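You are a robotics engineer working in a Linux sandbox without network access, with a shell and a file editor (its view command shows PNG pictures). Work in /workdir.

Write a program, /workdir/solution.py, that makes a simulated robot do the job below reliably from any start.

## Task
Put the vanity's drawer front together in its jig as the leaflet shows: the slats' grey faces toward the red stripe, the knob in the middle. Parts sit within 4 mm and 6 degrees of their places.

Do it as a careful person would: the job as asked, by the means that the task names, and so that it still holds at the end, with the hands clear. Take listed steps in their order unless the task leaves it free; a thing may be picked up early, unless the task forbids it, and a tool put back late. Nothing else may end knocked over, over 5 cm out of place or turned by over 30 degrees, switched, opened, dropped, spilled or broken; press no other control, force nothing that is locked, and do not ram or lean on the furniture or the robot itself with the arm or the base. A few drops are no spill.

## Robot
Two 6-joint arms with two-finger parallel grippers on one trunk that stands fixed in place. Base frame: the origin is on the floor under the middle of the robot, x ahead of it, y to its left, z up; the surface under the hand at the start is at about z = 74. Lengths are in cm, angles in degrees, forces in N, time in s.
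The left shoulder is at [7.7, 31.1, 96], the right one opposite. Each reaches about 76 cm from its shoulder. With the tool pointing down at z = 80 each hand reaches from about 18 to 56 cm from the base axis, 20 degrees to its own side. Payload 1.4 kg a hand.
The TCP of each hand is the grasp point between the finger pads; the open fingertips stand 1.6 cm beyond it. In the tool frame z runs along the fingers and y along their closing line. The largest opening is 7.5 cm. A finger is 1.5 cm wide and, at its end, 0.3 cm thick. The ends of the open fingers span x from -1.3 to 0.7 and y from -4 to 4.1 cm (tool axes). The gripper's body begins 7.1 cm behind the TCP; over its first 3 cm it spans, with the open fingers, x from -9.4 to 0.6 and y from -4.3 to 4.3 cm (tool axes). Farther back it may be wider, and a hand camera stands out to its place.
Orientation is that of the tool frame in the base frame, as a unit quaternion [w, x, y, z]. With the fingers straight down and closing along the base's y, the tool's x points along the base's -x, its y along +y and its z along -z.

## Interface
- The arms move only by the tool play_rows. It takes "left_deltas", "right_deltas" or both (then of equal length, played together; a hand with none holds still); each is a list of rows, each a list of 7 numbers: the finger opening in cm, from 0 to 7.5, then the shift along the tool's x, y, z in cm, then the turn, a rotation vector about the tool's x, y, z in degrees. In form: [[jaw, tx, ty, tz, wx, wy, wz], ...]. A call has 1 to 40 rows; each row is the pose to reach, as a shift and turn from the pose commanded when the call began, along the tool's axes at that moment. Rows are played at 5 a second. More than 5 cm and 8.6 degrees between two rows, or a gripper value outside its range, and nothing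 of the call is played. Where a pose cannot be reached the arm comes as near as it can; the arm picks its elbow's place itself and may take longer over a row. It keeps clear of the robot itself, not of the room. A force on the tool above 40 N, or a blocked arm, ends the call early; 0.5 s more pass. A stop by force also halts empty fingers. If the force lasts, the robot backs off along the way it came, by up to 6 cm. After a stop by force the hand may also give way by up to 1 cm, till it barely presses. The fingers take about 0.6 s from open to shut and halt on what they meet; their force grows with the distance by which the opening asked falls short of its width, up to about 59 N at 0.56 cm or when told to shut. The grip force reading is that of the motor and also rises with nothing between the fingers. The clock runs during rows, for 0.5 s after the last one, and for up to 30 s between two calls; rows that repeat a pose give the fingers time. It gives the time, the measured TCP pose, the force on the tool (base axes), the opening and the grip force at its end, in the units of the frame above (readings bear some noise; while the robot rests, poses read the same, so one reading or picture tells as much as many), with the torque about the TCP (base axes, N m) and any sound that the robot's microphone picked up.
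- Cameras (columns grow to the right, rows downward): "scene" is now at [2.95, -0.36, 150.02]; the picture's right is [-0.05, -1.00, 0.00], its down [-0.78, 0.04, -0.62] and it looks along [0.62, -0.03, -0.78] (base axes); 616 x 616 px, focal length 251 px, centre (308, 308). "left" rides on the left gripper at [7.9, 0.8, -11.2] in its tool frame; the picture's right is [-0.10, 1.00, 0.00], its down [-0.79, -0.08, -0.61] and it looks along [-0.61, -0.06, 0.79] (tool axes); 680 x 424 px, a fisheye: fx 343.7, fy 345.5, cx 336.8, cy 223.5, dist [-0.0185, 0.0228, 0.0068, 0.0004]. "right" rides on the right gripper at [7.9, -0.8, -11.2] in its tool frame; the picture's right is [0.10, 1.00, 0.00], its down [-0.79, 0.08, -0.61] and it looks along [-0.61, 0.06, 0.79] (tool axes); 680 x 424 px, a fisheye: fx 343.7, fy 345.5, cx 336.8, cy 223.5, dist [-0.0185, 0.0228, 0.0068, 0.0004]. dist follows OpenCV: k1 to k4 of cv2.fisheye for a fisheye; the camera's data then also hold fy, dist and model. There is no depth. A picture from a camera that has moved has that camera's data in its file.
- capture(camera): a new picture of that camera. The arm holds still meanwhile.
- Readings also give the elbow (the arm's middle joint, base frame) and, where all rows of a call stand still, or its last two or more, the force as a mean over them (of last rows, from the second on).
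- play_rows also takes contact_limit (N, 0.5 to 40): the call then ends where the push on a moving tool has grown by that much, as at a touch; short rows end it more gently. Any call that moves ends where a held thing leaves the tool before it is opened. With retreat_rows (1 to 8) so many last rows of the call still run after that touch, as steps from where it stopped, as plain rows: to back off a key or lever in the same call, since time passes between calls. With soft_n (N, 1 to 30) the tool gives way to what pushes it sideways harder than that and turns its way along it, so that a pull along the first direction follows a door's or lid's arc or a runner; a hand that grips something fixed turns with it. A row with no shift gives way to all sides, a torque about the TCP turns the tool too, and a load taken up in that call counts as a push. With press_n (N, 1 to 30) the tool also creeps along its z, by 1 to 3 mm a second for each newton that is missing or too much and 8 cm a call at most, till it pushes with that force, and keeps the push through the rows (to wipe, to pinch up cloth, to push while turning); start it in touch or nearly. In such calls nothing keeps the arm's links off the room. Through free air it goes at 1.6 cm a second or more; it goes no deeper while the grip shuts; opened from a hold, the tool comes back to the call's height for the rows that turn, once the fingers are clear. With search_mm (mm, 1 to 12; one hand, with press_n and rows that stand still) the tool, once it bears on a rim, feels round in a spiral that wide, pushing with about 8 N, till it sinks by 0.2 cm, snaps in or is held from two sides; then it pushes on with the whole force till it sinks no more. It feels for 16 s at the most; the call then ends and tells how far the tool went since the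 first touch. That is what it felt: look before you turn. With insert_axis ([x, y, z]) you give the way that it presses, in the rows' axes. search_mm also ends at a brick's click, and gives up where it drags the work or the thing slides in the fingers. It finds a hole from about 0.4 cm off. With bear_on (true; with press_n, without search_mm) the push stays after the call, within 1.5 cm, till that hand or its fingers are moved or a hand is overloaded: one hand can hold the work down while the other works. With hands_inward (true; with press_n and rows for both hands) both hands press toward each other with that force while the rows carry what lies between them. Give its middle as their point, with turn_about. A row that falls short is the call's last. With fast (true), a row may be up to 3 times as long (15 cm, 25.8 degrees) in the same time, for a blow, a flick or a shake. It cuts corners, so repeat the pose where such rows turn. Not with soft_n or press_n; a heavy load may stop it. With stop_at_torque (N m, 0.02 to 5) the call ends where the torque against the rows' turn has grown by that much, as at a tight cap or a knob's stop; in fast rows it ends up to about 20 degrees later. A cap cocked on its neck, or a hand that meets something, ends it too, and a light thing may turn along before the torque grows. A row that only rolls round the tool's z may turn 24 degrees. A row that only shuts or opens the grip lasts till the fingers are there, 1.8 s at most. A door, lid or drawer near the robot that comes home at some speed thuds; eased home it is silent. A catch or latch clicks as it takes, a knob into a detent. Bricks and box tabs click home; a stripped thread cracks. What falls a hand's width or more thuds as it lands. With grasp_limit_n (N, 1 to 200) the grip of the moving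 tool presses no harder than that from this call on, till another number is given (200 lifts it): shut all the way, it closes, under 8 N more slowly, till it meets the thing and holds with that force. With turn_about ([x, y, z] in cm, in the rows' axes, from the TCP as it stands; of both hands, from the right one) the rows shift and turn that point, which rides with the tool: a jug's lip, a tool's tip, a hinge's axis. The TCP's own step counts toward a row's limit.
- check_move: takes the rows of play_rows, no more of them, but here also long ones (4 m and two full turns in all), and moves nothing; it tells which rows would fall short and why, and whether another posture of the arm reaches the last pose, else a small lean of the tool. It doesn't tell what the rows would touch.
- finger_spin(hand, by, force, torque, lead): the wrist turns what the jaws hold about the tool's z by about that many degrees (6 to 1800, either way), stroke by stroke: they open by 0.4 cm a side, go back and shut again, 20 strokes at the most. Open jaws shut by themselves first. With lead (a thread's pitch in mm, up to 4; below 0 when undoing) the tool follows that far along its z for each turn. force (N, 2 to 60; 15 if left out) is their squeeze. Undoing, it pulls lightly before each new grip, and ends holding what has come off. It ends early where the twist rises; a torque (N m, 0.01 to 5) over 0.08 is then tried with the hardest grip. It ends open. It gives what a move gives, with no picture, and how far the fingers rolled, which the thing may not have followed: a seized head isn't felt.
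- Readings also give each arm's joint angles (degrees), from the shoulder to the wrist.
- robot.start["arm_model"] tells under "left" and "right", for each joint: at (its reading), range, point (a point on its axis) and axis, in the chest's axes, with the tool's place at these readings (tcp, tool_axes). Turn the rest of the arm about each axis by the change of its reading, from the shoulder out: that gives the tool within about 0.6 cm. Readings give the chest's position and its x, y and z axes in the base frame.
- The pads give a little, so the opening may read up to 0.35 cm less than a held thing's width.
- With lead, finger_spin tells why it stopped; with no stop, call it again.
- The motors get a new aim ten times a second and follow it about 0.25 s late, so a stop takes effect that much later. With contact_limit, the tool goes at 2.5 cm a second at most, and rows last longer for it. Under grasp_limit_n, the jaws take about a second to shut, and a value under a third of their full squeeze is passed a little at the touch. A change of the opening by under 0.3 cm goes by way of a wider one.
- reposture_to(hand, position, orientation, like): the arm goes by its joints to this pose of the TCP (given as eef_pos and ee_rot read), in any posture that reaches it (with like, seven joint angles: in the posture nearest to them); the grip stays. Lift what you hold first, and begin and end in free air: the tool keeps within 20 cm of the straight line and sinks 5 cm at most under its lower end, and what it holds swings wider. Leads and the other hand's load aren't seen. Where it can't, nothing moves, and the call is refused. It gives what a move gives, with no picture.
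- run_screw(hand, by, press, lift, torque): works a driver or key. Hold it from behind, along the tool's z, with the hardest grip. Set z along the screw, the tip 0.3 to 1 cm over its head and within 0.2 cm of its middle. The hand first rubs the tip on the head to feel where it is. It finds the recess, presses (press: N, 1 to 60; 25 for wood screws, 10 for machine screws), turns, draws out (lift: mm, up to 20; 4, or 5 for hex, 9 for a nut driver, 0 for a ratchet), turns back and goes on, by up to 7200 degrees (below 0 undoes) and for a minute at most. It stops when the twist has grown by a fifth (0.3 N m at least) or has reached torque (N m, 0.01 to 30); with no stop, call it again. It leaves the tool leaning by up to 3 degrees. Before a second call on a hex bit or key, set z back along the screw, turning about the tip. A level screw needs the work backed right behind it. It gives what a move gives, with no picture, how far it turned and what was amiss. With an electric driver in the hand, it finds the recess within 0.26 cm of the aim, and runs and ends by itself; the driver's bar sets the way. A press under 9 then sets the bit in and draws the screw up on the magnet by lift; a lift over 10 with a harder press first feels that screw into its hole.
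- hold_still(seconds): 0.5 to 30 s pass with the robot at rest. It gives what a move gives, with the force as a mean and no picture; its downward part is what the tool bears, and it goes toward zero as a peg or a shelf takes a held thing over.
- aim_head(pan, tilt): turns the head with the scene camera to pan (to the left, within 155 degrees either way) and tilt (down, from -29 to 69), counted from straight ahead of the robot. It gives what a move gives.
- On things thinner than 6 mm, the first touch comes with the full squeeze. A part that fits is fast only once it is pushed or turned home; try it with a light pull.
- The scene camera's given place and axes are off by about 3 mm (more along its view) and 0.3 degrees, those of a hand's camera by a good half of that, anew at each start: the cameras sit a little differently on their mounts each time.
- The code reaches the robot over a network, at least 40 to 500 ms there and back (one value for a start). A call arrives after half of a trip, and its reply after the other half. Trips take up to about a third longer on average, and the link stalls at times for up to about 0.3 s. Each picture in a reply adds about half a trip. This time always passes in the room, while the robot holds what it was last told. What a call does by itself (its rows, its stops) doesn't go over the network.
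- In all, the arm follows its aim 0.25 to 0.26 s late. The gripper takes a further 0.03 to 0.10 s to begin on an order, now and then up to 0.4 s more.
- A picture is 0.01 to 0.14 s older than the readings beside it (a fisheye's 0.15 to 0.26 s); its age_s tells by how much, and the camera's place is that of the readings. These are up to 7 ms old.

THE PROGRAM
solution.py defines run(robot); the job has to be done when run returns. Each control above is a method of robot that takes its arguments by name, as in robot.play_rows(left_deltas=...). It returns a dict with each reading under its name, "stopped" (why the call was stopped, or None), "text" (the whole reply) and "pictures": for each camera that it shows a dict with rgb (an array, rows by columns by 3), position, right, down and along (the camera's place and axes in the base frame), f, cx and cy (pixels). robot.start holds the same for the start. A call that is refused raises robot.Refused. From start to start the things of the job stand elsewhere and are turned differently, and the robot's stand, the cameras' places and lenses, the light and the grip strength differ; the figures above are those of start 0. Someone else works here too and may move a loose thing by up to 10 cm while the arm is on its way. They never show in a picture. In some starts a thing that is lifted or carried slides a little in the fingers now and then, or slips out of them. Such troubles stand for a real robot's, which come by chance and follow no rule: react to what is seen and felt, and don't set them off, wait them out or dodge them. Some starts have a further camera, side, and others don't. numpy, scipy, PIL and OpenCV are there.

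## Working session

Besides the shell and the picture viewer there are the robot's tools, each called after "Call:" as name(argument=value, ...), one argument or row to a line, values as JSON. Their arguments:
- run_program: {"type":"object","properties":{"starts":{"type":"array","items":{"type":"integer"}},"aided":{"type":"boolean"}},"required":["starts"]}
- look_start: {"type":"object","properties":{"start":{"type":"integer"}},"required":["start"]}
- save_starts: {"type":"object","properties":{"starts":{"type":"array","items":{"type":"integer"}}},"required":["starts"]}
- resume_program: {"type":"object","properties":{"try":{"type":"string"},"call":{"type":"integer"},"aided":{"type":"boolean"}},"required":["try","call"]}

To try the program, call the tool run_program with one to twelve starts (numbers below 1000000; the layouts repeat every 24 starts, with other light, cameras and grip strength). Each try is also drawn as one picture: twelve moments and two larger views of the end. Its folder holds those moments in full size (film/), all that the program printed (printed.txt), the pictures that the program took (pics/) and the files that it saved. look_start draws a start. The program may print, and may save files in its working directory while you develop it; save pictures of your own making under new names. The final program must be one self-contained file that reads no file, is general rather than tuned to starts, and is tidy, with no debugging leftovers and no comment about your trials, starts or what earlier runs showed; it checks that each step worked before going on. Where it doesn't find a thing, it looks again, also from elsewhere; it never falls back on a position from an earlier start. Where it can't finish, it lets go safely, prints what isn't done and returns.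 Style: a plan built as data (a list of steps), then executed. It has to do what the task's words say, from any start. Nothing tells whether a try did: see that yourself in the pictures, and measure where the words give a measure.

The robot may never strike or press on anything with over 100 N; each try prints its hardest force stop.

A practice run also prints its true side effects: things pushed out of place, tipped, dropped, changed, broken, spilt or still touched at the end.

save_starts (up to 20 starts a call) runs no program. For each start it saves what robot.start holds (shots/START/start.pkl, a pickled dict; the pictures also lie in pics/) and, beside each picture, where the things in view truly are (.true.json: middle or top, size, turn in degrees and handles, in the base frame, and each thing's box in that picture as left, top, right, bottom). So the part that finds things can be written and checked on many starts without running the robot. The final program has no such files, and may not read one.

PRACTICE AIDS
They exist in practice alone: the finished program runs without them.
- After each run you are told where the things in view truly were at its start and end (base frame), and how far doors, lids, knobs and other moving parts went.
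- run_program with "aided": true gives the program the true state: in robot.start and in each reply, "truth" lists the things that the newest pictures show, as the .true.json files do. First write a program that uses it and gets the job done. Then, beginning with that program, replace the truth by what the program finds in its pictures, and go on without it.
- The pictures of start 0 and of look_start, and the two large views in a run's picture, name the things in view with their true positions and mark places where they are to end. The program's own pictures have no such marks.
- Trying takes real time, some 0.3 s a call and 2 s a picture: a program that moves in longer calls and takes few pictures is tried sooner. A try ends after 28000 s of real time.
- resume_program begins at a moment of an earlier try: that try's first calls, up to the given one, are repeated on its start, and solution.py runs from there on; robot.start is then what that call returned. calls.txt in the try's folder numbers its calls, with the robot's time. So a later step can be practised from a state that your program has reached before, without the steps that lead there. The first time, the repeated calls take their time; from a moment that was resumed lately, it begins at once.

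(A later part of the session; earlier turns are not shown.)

```bash
cd /workdir; cat dev/p3_find.py dev/p4_arm.py
```

```text
# ---------------------------------------------------------------- finding things


def marks(*rows):
    """Points that show a material, or with a weight below 0 don't: each row is (material, weight, xs, ys, zs)."""
    groups = [(box(xs, ys, zs), paint, weight) for paint, weight, xs, ys, zs in rows]
    return (np.vstack([g[0] for g in groups]), np.concatenate([[g[1]] * len(g[0]) for g in groups]),
            np.concatenate([[g[2] / len(g[0])] * len(g[0]) for g in groups]) / sum(abs(g[2]) for g in groups))


ALONG = np.linspace(-1, 1, 9)
MARKS = {
    "jig": marks((RED, 3, [-3.35], 10 * ALONG, [1.45]), (GREY, 1, [-1], 11 * ALONG, [4.8]),
                 (WOOD, 1, [-2], 10 * ALONG, [3.2]), (TABLE, 1, [-6], 11 * ALONG, [0])),
    "strip": marks((WOOD, 3, [-2.9], 11.7 * ALONG, [1.2]), (WOOD, 3, [-1.3], 11.7 * ALONG, [2.6]),
                   (TABLE, 2, [-5], 11 * ALONG, [0]), (TABLE, 1, [-2.5], [-14.2, 14.2], [0.6])),
    "top rail": marks((GREY, 3, [0.2], 11 * ALONG, [2.25]), (GREY, 3, [-1], 11 * ALONG, [0]),
                      (TABLE, 2, [-2.4], 11 * ALONG, [-2.25]), (TABLE, 2, [2.4], 11 * ALONG, [2.25]),
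                      (TABLE, 1, [0], [-14, 14], [1])),
    "slat": marks((GREY, 3, [-0.4], [-1.2, 0, 1.2], [1.6, 3, 4.3]), (GREY, 1, [-0.4], [-1.25, 1.25], [-2, -0.5]),
                  (GREY, -2, [0], [-2.6, 2.6], [-2, 0, 2, 4])),
    "stile": marks((GREY, 3, [-1], [-1.5, 0, 1.5], [-1.8, 0.5, 2.4]), (WOOD, 2, [-0.4], [-1, 0, 1], [3.7, 4.4]),
                   (GREY, -2, [0], [-3.1, 3.1], [-2, 0, 2])),
}
REST_HEIGHT = {"jig": 0, "strip": 0, "top rail": RAIL_HEIGHT / 2}
ON_TABLE = np.array([1, 1, 0, 0, 0, 4.0])


def likeness(view, template, places):
    """How well each of these poses (n x 4 x 4) puts the marks on their materials, from 0 to 1."""
    points, paints, weights = template
    pixels = view.pixels(apply_each(places, points))
    column, row = np.moveaxis(np.clip(pixels.round().astype(int), 0, view.size - 1), -1, 0)
    odds = view.odds[row, column, paints]
    odds = np.where(view.inside(pixels, 0), np.where(weights < 0, 1 - odds, odds), 0.3)
    return np.exp(np.log(0.1 + 0.9 * odds) @ np.abs(weights))


def spread_over(centre, xs, ys, headings):
    turns = np.array([pose(turn=(0, 0, h)) for h in headings])
    places = np.repeat(turns[None], len(xs) * len(ys), 0)
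    places[..., :3, 3] = box(xs, ys, [0])[:, None]
    return centre @ places.reshape(-1, 4, 4)


def search_table(view, kind, count=1, avoid=()):
    """The best places for this kind of thing anywhere on the table, with their likeness."""
    template = MARKS[kind]
    cells = box(np.arange(18, 74, 0.7), np.arange(-TABLE_Y, TABLE_Y, 1.5), [TABLE_Z + REST_HEIGHT[kind]])
    key = (template[0][4:5], template[1][4:5], np.ones(1))
    places = np.array([pose(turn=(0, 0, h)) for h in range(-85, 90, 5)])
    seeds = np.repeat(np.eye(4)[None], len(cells), 0)
    seeds[:, :3, 3] = cells
    places = np.concatenate([seeds[likeness(view, key, seeds @ turn) > 0.3] @ turn for turn in places])
    score, found, taken = likeness(view, template, places), [], list(avoid)
    for _ in range(count):
        for other in taken:
            score[(np.abs(apply(inv(other), places[:, :3, 3])[:, :2]) < (5, 16)).all(1)] = 0
        if not score.any():
            break
        near = spread_over(places[score.argmax()], 0.7 * ALONG, 1.6 * ALONG, 4 * ALONG)
        fine = likeness(view, template, near)
        found.append((near[fine.argmax()], fine.max()))
        taken.append(found[-1][0])
    return found


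def search_near(view, thing):
    """The likeliest place for a thing on the table that may have been moved a little."""
    place = thing.world
    for xs, ys, headings in ((np.arange(-12, 12.1, 0.6), np.arange(-12, 12.1, 1.5), np.arange(-24, 25, 4)),
                             (0.6 * ALONG, 1.6 * ALONG, 3 * ALONG)):
        places = spread_over(place, xs, ys, headings)
        place = places[likeness(view, MARKS[thing.name], places).argmax()]
    return place


def search_strip(view, strip):
    """The parts that seem to stand in a strip."""
    places = spread_over(pose((0, 0, STRIP_FLOOR + HEIGHT / 2)), [0], np.arange(-11.6, 11.7, 0.1), [0])
    kinds, parts = ("slat", "stile"), []
    score = np.array([likeness(view, MARKS[kind], strip.world @ places) for kind in kinds])
    score = cv2.blur(score, (5, 1))
    while score.max() > 0.5:
        kind, index = np.unravel_index(score.argmax(), score.shape)
        part = Thing(SHAPES[kinds[kind]], places[index], strip, kinds[kind])
        if part.name == "slat" and roughness(view, part) > 0.12:
            part.name, part.shape = "knob slat", SHAPES["knob slat"]
        parts.append(part)
        score[:, max(index - 30, 0):index + 31] = 0
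    return parts


def roughness(view, slat):
    """How uneven the brightness is round the middle of a slat's face; a shiny knob makes it very uneven."""
    points = box([-0.4], np.linspace(-0.9, 0.9, 12), np.linspace(-1.6, 1.2, 16))
    level = sample(view.level[..., None], view.pixels(apply(slat.world, points))[None])[0, :, 0]
    return np.std(level - points @ np.linalg.lstsq(points, level, rcond=None)[0])


def gain_maps(view, things):
    """For every second pixel: how far the known things are, and how much each material would add to them."""
    odds = view.odds[::2, ::2]
    rows, columns = np.indices(odds.shape[:2])
    reach, paint, _, _ = view.cast(2 * np.c_[columns.ravel(), rows.ravel()], things)
    paint = paint.reshape(rows.shape)
    explained = odds[rows, columns, np.where(paint == GREY, SHADED, np.minimum(paint, BACKDROP))]
    explained = np.maximum(cv2.dilate(explained, np.ones((2, 2)))[..., None], view.earlier_odds[::2, ::2])
    return reach.reshape(rows.shape), np.log((0.1 + odds) / (0.1 + explained)) * (paint < METAL)[..., None]


def search_fallen(views, things, shape, spot, radius, apart):
    """Poses near a spot in which a shape may lie, flat or propped: the likeliest first, and so far apart."""
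    dice, maps = np.random.default_rng(0), [gain_maps(view, things) for view in views]
    points, faces = shape.skin(160)
    points, faces = points[shape.paints[faces] < METAL], faces[shape.paints[faces] < METAL]
    paints = np.where(shape.paints[faces] == SHADED, GREY, shape.paints[faces])

    def lay(spots, turns):
        """Poses from rotations and from spots: x, y and the height of the lowest point over the table."""
        places = np.tile(np.eye(4), (len(spots), 1, 1))
        places[:, :3, :3], places[:, :2, 3] = turns.as_matrix(), spots[:, :2]
        places[:, 2, 3] = TABLE_Z + spots[:, 2] - (places[:, 2, :3] @ shape.points.T).min(1)
        return places

    def merit(spots, turns):
        places, away = lay(spots, turns), np.linalg.norm(spots[:, :2] - spot[:2], axis=1) / radius
        where, normals = apply_each(places, points), shape.planes[faces, :3] @ places[:, :3, :3].transpose(0, 2, 1)
        gaps = np.min([np.maximum(np.abs(apply(inv(thing.world), places[:, :3, 3])) - thing.shape.high, 0)[:, :2].max(1)
                       for thing in things], axis=0)
        afloat = (spots[:, 2] > 0.6) & (gaps > 2)
        total = -0.3 * spots[:, 2] - 8 * away ** 2 - 1e3 * ((away > 1) | afloat)
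        for view, (reach, gain) in zip(views, maps):
            pixels, sight = view.pixels(where), view.camera.world[:3, 3] - where
            column, row = np.moveaxis(np.clip(pixels / 2 + 0.5, 0, view.size // 2 - 1).astype(int), -1, 0)
            shown = view.inside(pixels, 0) & (np.linalg.norm(sight, axis=-1) < reach[row, column])
            total += (gain[row, column, paints] * shown * np.maximum((unit(sight) * normals).sum(-1), 0)).sum(1)
        return total

    def jolts(count, spread):
        return dice.standard_normal((count, 3)) * spread * (dice.random((count, 1)) < 0.6)

    count, kept, brood = 30000, 120, 10
    spots = np.c_[spot[:2] + dice.uniform(-radius, radius, (count, 2)), np.maximum(jolts(count, 3)[:, 0], 0)]
    turns = (Rotation.from_rotvec(dice.uniform(-np.pi, np.pi, (count, 1)) * (0, 0, 1)) * Rotation.from_rotvec(jolts(count, 0.3))
             * Rotation.create_group("O")[dice.integers(24, size=count)])
    score = np.concatenate([merit(spots[i:i + 2000], turns[i:i + 2000]) for i in range(0, count, 2000)])
    best = np.argsort(-score)[:kept]
    for spread in np.geomspace(1.2, 0.15, 30):
        parents = np.repeat(best, brood)
        stir = spread * (np.arange(len(parents)) % brood > 0)[:, None]
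        spots = np.maximum(spots[parents] + jolts(len(parents), stir), (-np.inf, -np.inf, 0))
        turns = Rotation.from_rotvec(jolts(len(parents), 0.2 * stir)) * turns[parents]
        score = merit(spots, turns)
        best = score.reshape(kept, brood).argmax(1) + brood * np.arange(kept)
    found, best = [], best[score[best] > 10]
    for place in lay(spots, turns)[best[np.argsort(-score[best])]]:
        if all(np.linalg.norm((place - other)[:3, 3]) > apart for other in found):
            found.append(place)
    return found


def laid_flat(shape, place):
    """The poses near this one in which the shape lies flat on the table, each with a spread that keeps it so."""
    up = place[2, :3]
    for axis in (np.eye(3) * np.sign(up))[np.abs(up) > 0.45]:
        hinge = unit(np.cross(axis, up))
        flat = place @ pose(turn=hinge * angle_about(hinge, axis, up))
        yield (shifted(flat, (0, 0, TABLE_Z - apply(flat, shape.points)[:, 2].min())),
               block_diag(flat[:3, :3].T, flat[:3, :3].T) * (0.6, 0.6, 0.08, 0.6, 0.6, 5))


# ---------------------------------------------------------------- arms

FULLY_OPEN = 7.5
SIDES = {"left": 1, "right": -1}
BODY_X, BODY_Z = 14.0, 100.0  # the front and the top of the beam that carries the arms


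class Trouble(Exception):
    """A step did not go as it should; the text says what was seen or felt."""


class Chain:
    """The six joints of an arm."""

    USED = [0, 1, 3, 4, 5, 6]
    MARGINS = np.array([6, 6, 24, 6, 6, 6])

    def __init__(self, model, chest):
        self.zero, (self.low, self.high) = np.array(model["at"])[self.USED], np.array(model["range"])[self.USED].T
        self.points = apply(chest, np.array(model["point"])[self.USED])
        self.axes = unit(np.array(model["axis"])[self.USED] @ chest[:3, :3].T)
        self.home = chest @ pose(model["tcp"], rotvec(np.transpose(model["tool_axes"])))

    def adjusted(self, offsets, mount, tool):
        """This chain with offsets in its joints' readings, and with its mount and its tool moved by these twists."""
        other, shoulder = copy.copy(self), pose(self.points[0])
        moved = shoulder @ untwist(mount) @ inv(shoulder)
        other.zero, other.home = self.zero - offsets, moved @ self.home @ untwist(tool)
        other.points, other.axes = apply(moved, self.points), self.axes @ moved[:3, :3].T
        return other

    def forward(self, joints):
        """The tool's pose, and its twist in base axes for one degree of each joint."""
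        carried, points, axes = np.eye(4), np.empty((6, 3)), np.empty((6, 3))
        for index, (point, axis, angle) in enumerate(zip(self.points, self.axes, joints - self.zero)):
            points[index], axes[index] = apply(carried, point), carried[:3, :3] @ axis
            turn = pose(turn=axis * angle)
            turn[:3, 3] = point - turn[:3, :3] @ point
            carried = carried @ turn
        tool = carried @ self.home
        return tool, np.c_[np.radians(np.cross(axes, tool[:3, 3] - points)), axes].T

    def estimate(self, goals):
        """Joint angles for each of these poses, or NaN: the base turns, three joints pitch, the wrist yaws and rolls."""
        (base, shoulder, elbow, wrist, _, roller), (upright, level, _, _, yawing, rolling) = self.points, self.axes
        moves = goals @ inv(self.home)
        hub = roller + rolling * ((self.points[4] - roller) @ rolling)
        to_hub = apply_each(moves, hub[None])[:, 0] - base
        swing = angle_about(upright, hub - base, to_hub)
        unswung = Rotation.from_rotvec(np.outer(-swing, upright), degrees=True).as_matrix()
        turns = unswung @ moves[:, :3, :3]
        pitch = angle_about(level, rolling, turns @ rolling)
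        pitched = Rotation.from_rotvec(np.outer(pitch, level), degrees=True).as_matrix()
        turns = pitched.transpose(0, 2, 1) @ turns
        yaw, roll = angle_about(yawing, rolling, turns @ rolling), angle_about(rolling, yawing @ turns, yawing)
        to_wrist = base + np.einsum("nij,nj->ni", unswung, to_hub) + pitched @ (wrist - hub) - shoulder
        upper, lower, spans = *np.linalg.norm([elbow - shoulder, wrist - elbow], axis=1), np.linalg.norm(to_wrist, axis=1)
        span = np.linalg.norm(wrist - shoulder)
        bend = corner(upper, lower, span) - corner(upper, lower, spans)
        lift = angle_about(level, wrist - shoulder, to_wrist) + corner(upper, span, lower) - corner(upper, spans, lower)
        middle = (self.low + self.high) / 2
        return (self.zero + np.c_[swing, lift, bend, pitch - lift - bend, yaw, roll] - middle + 180) % 360 - 180 + middle

    def slack(self, joints):
        """How many margins these joint angles keep from their limits."""
        return np.nan_to_num(np.minimum((joints - self.low) / self.MARGINS, (self.high - joints) / 6).min(-1), nan=-9)

    def solve(self, goal, margin):
        """Joint angles that put the tool just at the goal and keep this share of the margins, or None."""
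        joints = self.estimate(goal[None])[0]
        for _ in range(2):
            if self.slack(joints) < margin:
                return None
            tool, slopes = self.forward(joints)
            error = np.r_[goal[:3, 3] - tool[:3, 3], rotvec(goal[:3, :3] @ tool[:3, :3].T)]
            joints = joints + np.linalg.solve(slopes.T @ slopes + 1e-4 * np.eye(6), slopes.T @ error)
        return joints


class Arm:
    """Moves a hand to true poses. A Kalman filter learns from pictures how the arm differs from its model."""

    # Spreads of the errors: the joints' offsets, then twists of the mount, of the tool, of a remainder
    # that changes with the posture, and of the camera on the hand.
    ERRORS = np.array([[0.6, 0.8, 0.8, 2.2, 1.5, 1.0], [0.9, 0.5, 0.4, 0.25, 0.7, 0.25], [0.2, 0.2, 0.3, 0.25, 0.4, 0.4],
                       [0.07, 0.07, 0.07, 0.16, 0.16, 0.16], [0.14, 0.14, 0.14, 0.15, 0.15, 0.15]])
    REMAINDER = slice(18, 24)
    FADING = np.array([1, -0.88, 0.76, -0.64, 0.52, -0.41, 0.31, -0.22, 0.14, -0.07, 0, 0])
    SHAKE = np.array([0.36, 0.68, -0.65, 0.68, 0.58, 0.5])

    def __init__(self, robot, side):
        self.robot, self.side, self.sign, self.reply = robot, side, SIDES[side], robot.start
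        chest = pose(robot.start["chest position"], rotvec(np.transpose(robot.start["chest axes"])))
        self.model = self.chain = Chain(robot.start["arm_model"][side], chest)
        self.command, self.opening, self.sag = self.read_pose(), FULLY_OPEN, np.zeros(6)
        self.errors, self.covariance = np.zeros(self.ERRORS.size), np.diag(self.ERRORS.ravel() ** 2)
        self.lens = inv(self.command) @ camera_pose(robot.start["pictures"][side])
        self.tool, self.held, self.hold, self.calibrated = Thing(local=self.command), None, None, False
        self.camera = Thing(local=self.lens, parent=self.tool)
        self.update(robot.start)
        self.aim = self.joints

    # ------------------------------------------------------------ knowing where the hand is

    def read(self, name):
        return self.reply[f"{self.side}_{name}"]

    def read_pose(self):
        return pose(self.read("eef_pos"), Rotation.from_quat(np.roll(self.read("ee_rot"), -1)).as_rotvec(degrees=True))

    def update(self, reply):
        self.reply = reply
        joints = self.model.solve(self.read_pose(), -2)
        self.joints = np.array(self.read("joint angles"))[Chain.USED] if joints is None else joints
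        travel = np.linalg.norm(twist(inv(self.tool.local) @ self.chain.forward(self.joints)[0]) * (1, 1, 1, 0.3, 0.3, 0.3))
        kept = np.ones(self.ERRORS.size)
        kept[self.REMAINDER] = np.exp(-0.15 - travel / 15)
        self.covariance = self.covariance * np.outer(kept, kept) + np.diag((1 - kept ** 2) * self.ERRORS.ravel() ** 2)
        self.believe(self.errors * kept)

    def with_errors(self, errors):
        """The chain, and the camera's pose on the hand, if the errors are these."""
        offsets, mount, tool, remainder, camera = errors.reshape(-1, 6)
        return self.model.adjusted(offsets, mount, tool + remainder), self.lens @ untwist(camera)

    def believe(self, errors):
        self.errors = errors
        self.chain, self.camera.local = self.with_errors(errors)
        self.tool.local = self.chain.forward(self.joints)[0]

    def slopes(self, measure):
        """How a measure, taken of the tool's pose and the camera's on it, changes with each of the errors."""
        trials = [self.with_errors(self.errors + nudge) for nudge in 0.01 * np.eye(len(self.errors) + 1, len(self.errors))]
        values = np.array([measure(chain.forward(self.joints)[0], camera) for chain, camera in trials])
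        return (values[:-1] - values[-1]).T / 0.01

    def sight_slopes(self):
        here = self.chain.forward(self.joints)[0]
        return self.slopes(lambda tool, camera: twist(inv(here) @ tool @ camera @ inv(self.camera.local)))

    def doubt(self):
        """A root of the covariance of the tool's twist, as the camera would find it."""
        slopes = self.sight_slopes()
        return np.linalg.cholesky(slopes @ self.covariance @ slopes.T)

    def learn(self):
        """Takes the tool's pose, as a fit to a picture has left it, into the errors."""
        slopes = self.sight_slopes()
        prior = slopes @ self.covariance @ slopes.T
        gain = self.covariance @ slopes.T @ np.linalg.inv(prior)
        self.covariance = self.covariance - gain @ (prior - self.tool.covariance) @ gain.T
        self.believe(self.errors + gain @ twist(inv(self.chain.forward(self.joints)[0]) @ self.tool.local))

    def centre_camera(self):
        """The held part lies midway between the fingers, which tells how the camera sits on the hand."""
        seen = (self.held.local @ self.hold.hand)[:3, 3]
        slopes = self.slopes(lambda _, camera: apply(camera, seen)[1])
        gain = self.covariance @ slopes / (slopes @ self.covariance @ slopes + 0.08 ** 2)
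        self.covariance = self.covariance - np.outer(gain, slopes @ self.covariance)
        self.believe(self.errors - gain * np.clip(apply(self.camera.local, seen)[1], -0.4, 0.4))

    def hand(self):
        return Thing(hand_shape(round(max(self.read("width"), 0), 1)), parent=self.tool)

    def lowest(self, place):
        """How low the hand and its part come if the hand is in this pose."""
        things = [self.hand(), *filter(None, [self.held])]
        return min(apply(place @ inv(self.tool.world) @ thing.world, thing.shape.points)[:, 2].min() for thing in things)

    # ------------------------------------------------------------ moving

    def aimed(self):
        return self.chain.forward(self.aim)[0]

    def play(self, path):
        """Plays rows of joint angles, cut finer where the steps are long; raises Trouble if a call is stopped."""
        rows = []
        for before, after in zip([self.aim] + path, path):
            step = twist(inv(self.model.forward(before)[0]) @ self.model.forward(after)[0])
            count = int(max(np.linalg.norm(step[:3]) / 4.3, np.linalg.norm(step[3:]) / 7.3)) + 1
            rows += list(np.linspace(before, after, count + 1)[1:])
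        for first in range(0, len(rows), 40):
            part = rows[first:first + 40]
            poses = [self.model.forward(joints + self.sag)[0] for joints in part]
            deltas = [[float(self.opening), *map(float, twist(inv(self.command) @ p))] for p in poses]
            try:
                self.update(self.robot.play_rows(**{f"{self.side}_deltas": deltas}))
            except self.robot.Refused as refusal:
                raise Trouble(f"a move of the {self.side} arm was refused: {refusal}") from None
            self.command, self.aim = poses[-1], part[-1]
            if self.reply["stopped"] or "short by" in self.reply["text"]:
                self.command, self.aim = self.read_pose(), self.joints - self.sag
                raise Trouble(f"the {self.side} arm was stopped: {self.reply['stopped'] or 'it fell short'}")

    def route(self, goals, speed):
        """Joint rows along straight lines through the goals, or by the joints where a line is out of reach."""
        path, joints = [], self.aim
        for goal in goals:
            start, end = self.chain.forward(joints)[0], self.chain.solve(goal, 0.5)
            if end is None:
                raise Trouble(f"the {self.side} arm does not reach {goal[:3, 3].round()}")
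            way = twist(inv(start) @ goal)
            count = int(max(np.linalg.norm(way[:3]) / speed, np.linalg.norm(way[3:]) / (1.6 * speed))) + 1
            shares = np.arange(1, count + 1) / count
            line = [joints]
            for share in 0.6 * shares + 0.2 * (1 - np.cos(np.pi * shares)):
                line.append(self.chain.solve(start @ untwist(way * share), 0.4))
                if line[-1] is None or np.abs(line[-1] - line[-2]).max() > 25:
                    line = list(np.linspace(joints, end, 2 * count + 1))
                    break
            path, joints = path + line[1:], line[-1]
        return path

    def slack(self, goals):
        """Above 1 where the joints keep their margins and the hand keeps off the robot's body."""
        x, _, z = np.moveaxis(apply_each(goals, hand_shape(FULLY_OPEN).points), -1, 0)
        return np.minimum(self.chain.slack(self.chain.estimate(goals)), np.maximum(x - BODY_X, z - BODY_Z).min(1))

    def reaches(self, *goals):
        return self.slack(np.array(goals)).min() > 1

    def within_reach(self, goal, back=(-1, 0, 0)):
        """The goal, drawn back in this direction or leant forward as far as the joints need it."""
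        for length, lean in sorted(itertools.product(range(16), range(0, 41, 5)), key=lambda pair: pair[0] + pair[1] / 2):
            eased = pose(goal[:3, 3] + np.multiply(back, length), (0, -lean, 0)) @ shifted(goal, -goal[:3, 3])
            if self.chain.slack(self.chain.estimate(eased[None])[0]) > 1:
                return eased
        return goal

    def go(self, *goals, speed=3.2, settle=False):
        """A move through free air. To settle, a fading shake frees the joints of their friction."""
        path = self.route(goals, speed)
        self.play(path + list(path[-1] + np.outer(self.FADING if settle else [0], self.SHAKE)))
        if settle:
            lag = np.clip(self.aim - self.joints, -1.5, 1.5)
            self.sag += lag * (0.3 if np.abs(lag).max() < 0.7 else 0.8)

    def ease(self, *goals, speed=0.3, sway=(0, 0, 0), wag=0, linger=0):
        """A slow move that may touch things. The joints tremble to stay free; the hand may sway, and wag about z."""
        path = self.route(goals, speed)
        path += [path[-1]] * linger
        swings = np.linalg.solve(self.chain.forward(path[-1])[1], np.transpose([[*sway, 0, 0, 0], [0] * 5 + [wag]]))
        self.play([joints + 1.1 * (-1) ** (len(path) - row) * self.SHAKE + swings @ np.sin(row * np.pi / np.array([3, 4.5]))
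                   for row, joints in enumerate(path)] + list(path[-1] + np.outer([0.85, -0.6, 0.4, -0.2, 0], self.SHAKE)))

    def grip(self, opening):
        self.opening = min(opening, FULLY_OPEN)
        self.play([self.aim] * 3)

    def hand_for(self, place):
        """The hand's pose that brings the held part to this place."""
        return place @ inv(self.camera.local @ self.held.local)
```

```bash
cd /workdir; cat dev/p5_holds.py dev/p6_bench.py
```

```text
# ---------------------------------------------------------------- holds

# How a part is held to be placed: the grasp point on it, the right hand's heading, the choice of pitches, the width
# between the fingers, how far off the part may sit in them when firm and after a slide (spreads of a twist in the
# part's axes), and the turns that leave the part as it was.
Grip = namedtuple("Grip", "point heading pitches width play slide turns")
EDGE_PITCHES = (27, 30, 33, 36, 39, 24, 42, 45, 48, 52, 21)
HALF_TURNS = AS_IT_IS, END_OVER_END, _, ABOUT_FACE = [pose(turn=turn) for turn in 180 * np.eye(4, 3, -1)]
GRIPS = {
    "stile": Grip((0, 0, 2.2), 0, EDGE_PITCHES, 3.8, (0.15, 0.15, 0.15, 0.5, 1.2, 0.5), (0.6, 0.15, 1, 0.6, 6, 0.5),
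                  HALF_TURNS),
    "slat": Grip((0, 0, 4.1), 0, EDGE_PITCHES, 3.2, (0.15, 0.15, 0.15, 0.5, 1.5, 0.6), (0.6, 0.15, 1, 0.6, 6, 0.6),
                 (AS_IT_IS, END_OVER_END)),
    "knob slat": Grip((-2.45, 0, 0), 0, (52, 49, 55, 46), 3.0, (0.12, 0.15, 0.12, 1, 1, 0.2), (0.4, 0.2, 0.8, 1.5, 7, 0.3),
                      (AS_IT_IS, END_OVER_END)),
    "top rail": Grip((0, 0, 1.0), 90, (24, 18, 30), 2.0, (0.1, 0.3, 0.15, 1, 0.5, 0.4), (0.1, 0.8, 1, 7, 0.5, 0.4),
                     (AS_IT_IS, ABOUT_FACE)),
}
SPARE, HANDS_APART = 2.2, 0.8
CARRY_Z = TABLE_Z + GROOVE_FLOOR + HEIGHT + 2

# A hold: the hand's pose in the part's axes, the width between the fingers, how much wider they open to come in,
# and for a proper hold, one from which the part can be placed, the turn that makes it one of the GRIPS.
Hold = namedtuple("Hold", "hand width spare turn")


def proper_holds(arm, kind, goal):
    """The holds from which this arm can bring the part to the goal, the best first."""
    grip = GRIPS[kind]
    hands = [tool_pose(grip.point, -arm.sign * grip.heading, pitch) for pitch in grip.pitches]
    hands = [hand for hand in hands if arm.reaches(goal @ hand, shifted(goal @ hand, (0.7, -1.2 * arm.sign, 0.7)))]
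    return [Hold(turn @ hand, grip.width, SPARE, turn) for turn in grip.turns for hand in hands]


def rough_holds(shape):
    """Ways to take a part off its middle with the fingertips, across its width or its thickness, the best first."""
    half, ranked = shape.corners[0].max(0), []
    thin, wide, long = np.eye(3)[np.argsort(half)]
    for (across, face), (a, b, c), lean, depth, spare in itertools.product(
            ((wide, thin), (thin, wide)), box(*[(1, -1)] * 3), (20, 10, 30, 0, -15, 45, -30, 60, 80),
            (1.8, 1.3, 1.0, 0.8, 0.65, 0.5, 0.35), (SPARE, 1.0)):
        ahead = -b * face * np.cos(np.radians(lean)) - c * long * np.sin(np.radians(lean))
        tip = c * long * min(half @ long - 1.1, 5.5) + b * face * (half @ face - depth)
        hand = pose(tip - 1.6 * ahead)
        hand[:3, :3] = np.c_[np.cross(a * across, ahead), a * across, ahead]
        camera_inward = hand[:3, 0] @ (c * long) < 0
        merit = min(depth, 1) - abs(lean - 25) / 150 - 0.15 * camera_inward - 0.3 * (spare < SPARE) - 0.2 * (across is thin)
        ranked.append((merit, Hold(hand, 2 * half @ across, spare, None)))
    return [hold for _, hold in sorted(ranked, key=lambda pair: -pair[0])]


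def drawn_back(hand, length):
    return hand @ pose((0, 0, -length))


def swept_by(hand, hold):
    """Points of the open hand as it comes in to this pose."""
    points = hand_points(round(min(hold.width + hold.spare, FULLY_OPEN), 1))
    return np.vstack([apply(drawn_back(hand, length), points) for length in (0, 2, 5)])


def leaves_room(hold, holds):
    """Whether a second hand could take one of these holds beside this one."""
    hand = Thing(hand_shape(round(hold.width, 1)), hold.hand)
    return any(hand.clearance(swept_by(other.hand, other)) > HANDS_APART for other in holds)


def meeting(giver, taker, holds):
    """The first of these holds that the taker can get on the giver's part, and a pose in the air for the part."""
    def comfort(arm, hands):
        """Above 1 where the arm can be; more with its joints far from their limits and its camera looking down."""
        lowest = apply_each(hands, hand_shape(FULLY_OPEN).points)[..., 2].min(1)
        slack = np.minimum(arm.slack(hands), lowest - CARRY_Z + 1)
        return np.where(slack > 1, np.minimum(slack, 3) + 1 - (hands @ arm.lens)[:, 2, 2], 0)

    given, dice = inv(giver.held.world) @ giver.tool.world, np.random.default_rng(0)
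    places = np.tile(np.eye(4), (40000, 1, 1))
    places[:, :3, :3] = Rotation.from_quat(dice.standard_normal((len(places), 4))).as_matrix()
    places[:, :3, 3] = dice.uniform((32, -8, CARRY_Z + 6), (50, 8, CARRY_Z + 20), (len(places), 3))
    giving = comfort(giver, places @ given)
    places, giving = places[giving > 1], giving[giving > 1]
    for hold in holds:
        if leaves_room(giver.hold._replace(hand=given), [hold]):
            both = np.min([giving] + [comfort(taker, places @ drawn_back(hold.hand, length)) for length in (0, 8)], axis=0)
            if both.max() > 1.5:
                return hold, places[both.argmax()]
    raise Trouble(f"the {giver.held.name} cannot be passed to the {taker.side} hand")


# ---------------------------------------------------------------- the bench

UP = np.array([0, 0, 1.0])
IN_SLOT = np.array([0.03, 0.4, 0.03, 0.5, 1.5, 0.5])
IN_GROOVE = np.array([0.04, 0.25, 0.15, 1.5, 1.5, 0.4])
ANYHOW = np.array([0.5, 0.5, 0.5, 5, 5, 5])
SEEN = 0.55
LOOK_X = (BODY_X + 14, 62.0)  # a hand looks down between these: clear of the robot's body and of the leaflet


class Bench:
    """What is known of the things on the table, and the ways of looking at them."""

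    def __init__(self, robot):
        self.robot = robot
        self.arms = {side: Arm(robot, side) for side in SIDES}
        self.strips = {side: Thing(SHAPES["strip"], name="strip") for side in SIDES}
        self.rail = Thing(SHAPES["top rail"], name="top rail")
        self.jig, self.overview, self.loose, self.placed = None, None, [self.rail], {}

    def things(self):
        held = [arm.held for arm in self.arms.values() if arm.held]
        return [self.jig, *self.strips.values(), *self.loose, *self.placed.values(), *held]

    def other(self, arm):
        return next(each for each in self.arms.values() if each is not arm)

    def side_of(self, point):
        return "left" if point[1] > self.jig.world[1, 3] else "right"

    def in_jig(self, part):
        return inv(self.jig.world) @ part.world

    def room(self, part, hold):
        """How far the hand stays from the table and from all other things as it takes this hold."""
        points = swept_by(part.world @ hold.hand, hold)
        over_table = points[:, 2].min() - TABLE_Z
        return over_table if over_table < -0.1 else min(
            over_table, *[thing.clearance(points) for thing in self.things() if thing is not part])

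    def over_all(self, arm, *places):
        """Those of these poses that are low, raised till the hand and its part clear all that stands on the table."""
        lifts = [(place, CARRY_Z - arm.lowest(place)) for place in places]
        return [arm.within_reach(shifted(place, lift * UP)) for place, lift in lifts if lift > 0.5]

    def rise(self, arm, goal, settle=False):
        arm.go(*self.over_all(arm, arm.aimed(), goal), goal, settle=settle)

    def rest(self, *arms):
        for arm in arms:
            goal = tool_pose((29, 42 * arm.sign, 99), 0, 20)
            if np.linalg.norm(twist(inv(goal) @ arm.tool.world) / (7, 7, 7, 30, 30, 30)) > 1:
                self.rise(arm, goal)

    def view(self, camera, blinds=SIDES):
        """A new picture of the head's camera or of a hand's; what shows next to these hands is not judged."""
        picture = self.robot.capture(camera=camera)["pictures"][camera]
        return View(picture, self.arms[camera].camera if camera in self.arms else None,
                    [self.arms[side].hand() for side in blinds])

    def look(self, arms, anchor, free=None, views=None, wide=False):
        """Fits the hands' poses and the free things to their pictures; the fit counts if the anchor is borne out."""
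        views = views or [self.view(arm.side) for arm in arms]
        free = {**{arm.tool: arm.doubt() for arm in arms}, **(free or {})}
        before = {thing: thing.local for thing in free}
        fitted = [thing for thing in self.things() if {self.jig, anchor, *free} & set(thing.lineage()[:2]) - {
            arm.camera for arm in arms}]
        wide = wide or max(np.linalg.norm(free[arm.tool][:3]) for arm in arms) > 0.5
        support = fit(views, self.things(), free, fitted, WIDE if wide else NARROW)
        if support[anchor] > SEEN:
            for arm in arms:
                arm.learn()
        else:
            for thing, local in before.items():
                thing.local = local
        return support

    def locate(self, view):
        """Notes where the head's camera shows the jig, the strips and the top rail; tells if it shows them all."""
        def find(kind, count, avoid):
            found = [Thing(SHAPES[kind], place, name=kind)
                     for place, score in search_table(view, kind, count, avoid) if score > 0.7]
            return [thing for thing in found if fit([view], [thing], {thing: ON_TABLE}, [thing], (5, 3))[thing] > 0.5]

        self.jig = self.jig or next(iter(find("jig", 1, [])), None)
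        if not self.jig:
            return False
        places = {self.strips[self.side_of(strip.world[:3, 3])]: strip.local for strip in find("strip", 2, [self.jig.world])}
        places.update((self.rail, rail.local) for rail in find("top rail", 1, [self.jig.world]))
        for thing, place in places.items():
            thing.local = place
        return len(places) == 3

    def survey(self):
        self.rest(*self.arms.values())
        for head in (None, (20, 55), (-20, 55), (0, 55)):
            if head:
                self.robot.aim_head(pan=head[0], tilt=head[1])
            self.overview = self.view("scene")
            if self.locate(self.overview):
                return
        raise Trouble("the jig, the two strips and the top rail were not all found")

    def calibrate(self, arm):
        """Looks at the jig from three sides tell how far the hand truly is from where its joints read."""
        self.rest(self.other(arm))
        good = 0
        for x, y, z, heading, pitch in ((-7.5, 5, 22, 0, 22), (-6, -5, 17, -10, 34), (-7, 14, 17, -35, 46),
                                        (-9, 0, 24, 0, 25), (-9, 8, 20, -15, 35)):
            vantage = self.jig.world @ tool_pose((x, y * arm.sign, z), heading * arm.sign, pitch)
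            self.rise(arm, arm.within_reach(vantage), settle=True)
            view, before = self.view(arm.side), arm.tool.local
            if not good:
                eye, steps = arm.camera.world, np.arange(-9, 9.1, 1.0)
                turns = np.array([eye @ pose(turn=turn) @ inv(eye) for turn in box(steps, steps, steps[::2])])
                arm.tool.local = inv(turns[likeness(view, MARKS["jig"], turns @ self.jig.world).argmax()]) @ before
            good += self.look([arm], self.jig, views=[view], wide=True)[self.jig] > SEEN
            arm.believe(arm.errors)
            if good == 3:
                arm.calibrated = True
                return
        raise Trouble(f"the {arm.side} hand's camera did not find the jig")

    def inspect(self, arm, thing, vantage):
        """Looks at a thing on the table from the front, following it if it has been moved; returns the view or None."""
        self.rest(self.other(arm))
        for y in (0, -2, 2):
            before = thing.local
            front = before if before[0, 0] > 0 else before @ ABOUT_FACE
            self.rise(arm, arm.within_reach(front @ shifted(vantage, (0, y, 0)), -front[:3, 0]))
            view = self.view(arm.side)
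            best_fit([view], self.things(), thing, [(before, ON_TABLE / 2, NARROW, 2), (before, ON_TABLE, WIDE, 0),
                                                    (search_near(view, thing), ON_TABLE, WIDE, 0)])
            if self.look([arm], thing, {thing: ON_TABLE / 2}, [view])[thing] < SEEN:
                thing.local = before
            elif np.linalg.norm((thing.local - before)[:3, 3]) < 4:
                return view
        return None

    def inspect_strip(self, arm):
        """Lists the parts in the strip on this arm's side."""
        strip = self.strips[arm.side]
        view = self.inspect(arm, strip, tool_pose((-7, 0, 19), 0, 28))
        if not view:
            raise Trouble(f"the {arm.side} strip was not found where it had been")
        parts = search_strip(view, strip)
        self.loose = [part for part in self.loose if part.parent is not strip] + parts
        support = self.look([arm], strip, {strip: ON_TABLE / 2, **dict.fromkeys(parts, IN_SLOT)}, [view])
        self.loose = [part for part in self.loose if part not in parts or support[part] > 0.5]
        return [part for part in parts if part in self.loose]

    def look_down(self, arm, spot, heading):
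        """A view of a spot on the table that stays true when the hand moves on."""
        front, arm.opening = pose((np.clip(spot[0], *LOOK_X), spot[1], TABLE_Z), (0, 0, heading)), FULLY_OPEN
        self.rest(self.other(arm))
        self.rise(arm, arm.within_reach(front @ tool_pose((-6, 0, 19), 0, 5), -front[:3, 0]), settle=True)
        view = self.view(arm.side)
        self.look([arm], self.jig, views=[view])
        view.camera, view.blinds = view.camera.fixed(), [blind.fixed() for blind in view.blinds]
        return view

    def fit_fallen(self, views, part, places):
        """Tells if the views bear out a part near one of these places: lying flat, unless something props it up."""
        things, skin = self.things() + [part], part.shape.skin(300)[0]
        best_fit(views, things, part, [(place, ANYHOW, WIDE, 0) for place in places])
        guesses = [(*flat, WIDE, 5) for place in [part.local, *places] for flat in laid_flat(part.shape, place)]
        on_knob = part.name == "knob slat" and apply(part.world, skin)[:, 2].min() < TABLE_Z + 0.6
        if on_knob or min(thing.clearance(apply(part.world, skin)) for thing in self.things()) < 0.5:
            guesses.append((part.local, ANYHOW / 2, NARROW, 0))
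        best_fit(views, things, part, guesses)
        flips = [(flip, ANYHOW / 8, NARROW, -150 * sum(bare(view, apply(flip, skin)) for view in views))
                 for flip in part.local @ HALF_TURNS]
        return best_fit(views, things, part, flips) > SEEN and evidence(views, things, part) > 5

    def find_fallen(self, part, near):
        """Seeks a fallen part: roughly by what is new to the head's camera, then from two sides with a hand's."""
        self.rest(*self.arms.values())
        head, things = self.view("scene"), self.things()
        head.earlier_odds, head.blinds = self.overview.odds, [blind.fixed() for blind in head.blinds]
        spots = [place[:3, 3] for place in search_fallen([head], things, part.shape, near, 40, 8) if abs(place[1, 3]) < TABLE_Y]
        for spot, radius in [(spot, 6) for spot in spots[:3]] + [(near + (3, 0, 0), 13)]:
            arm = self.arms[self.side_of(spot)]
            views = [self.look_down(arm, spot, heading) for heading in (35, -35)]
            places = search_fallen(views + [head], things, part.shape, spot, radius, 0.5)
            if places and self.fit_fallen(views, part, places[:6]):
                return True
        return False
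```

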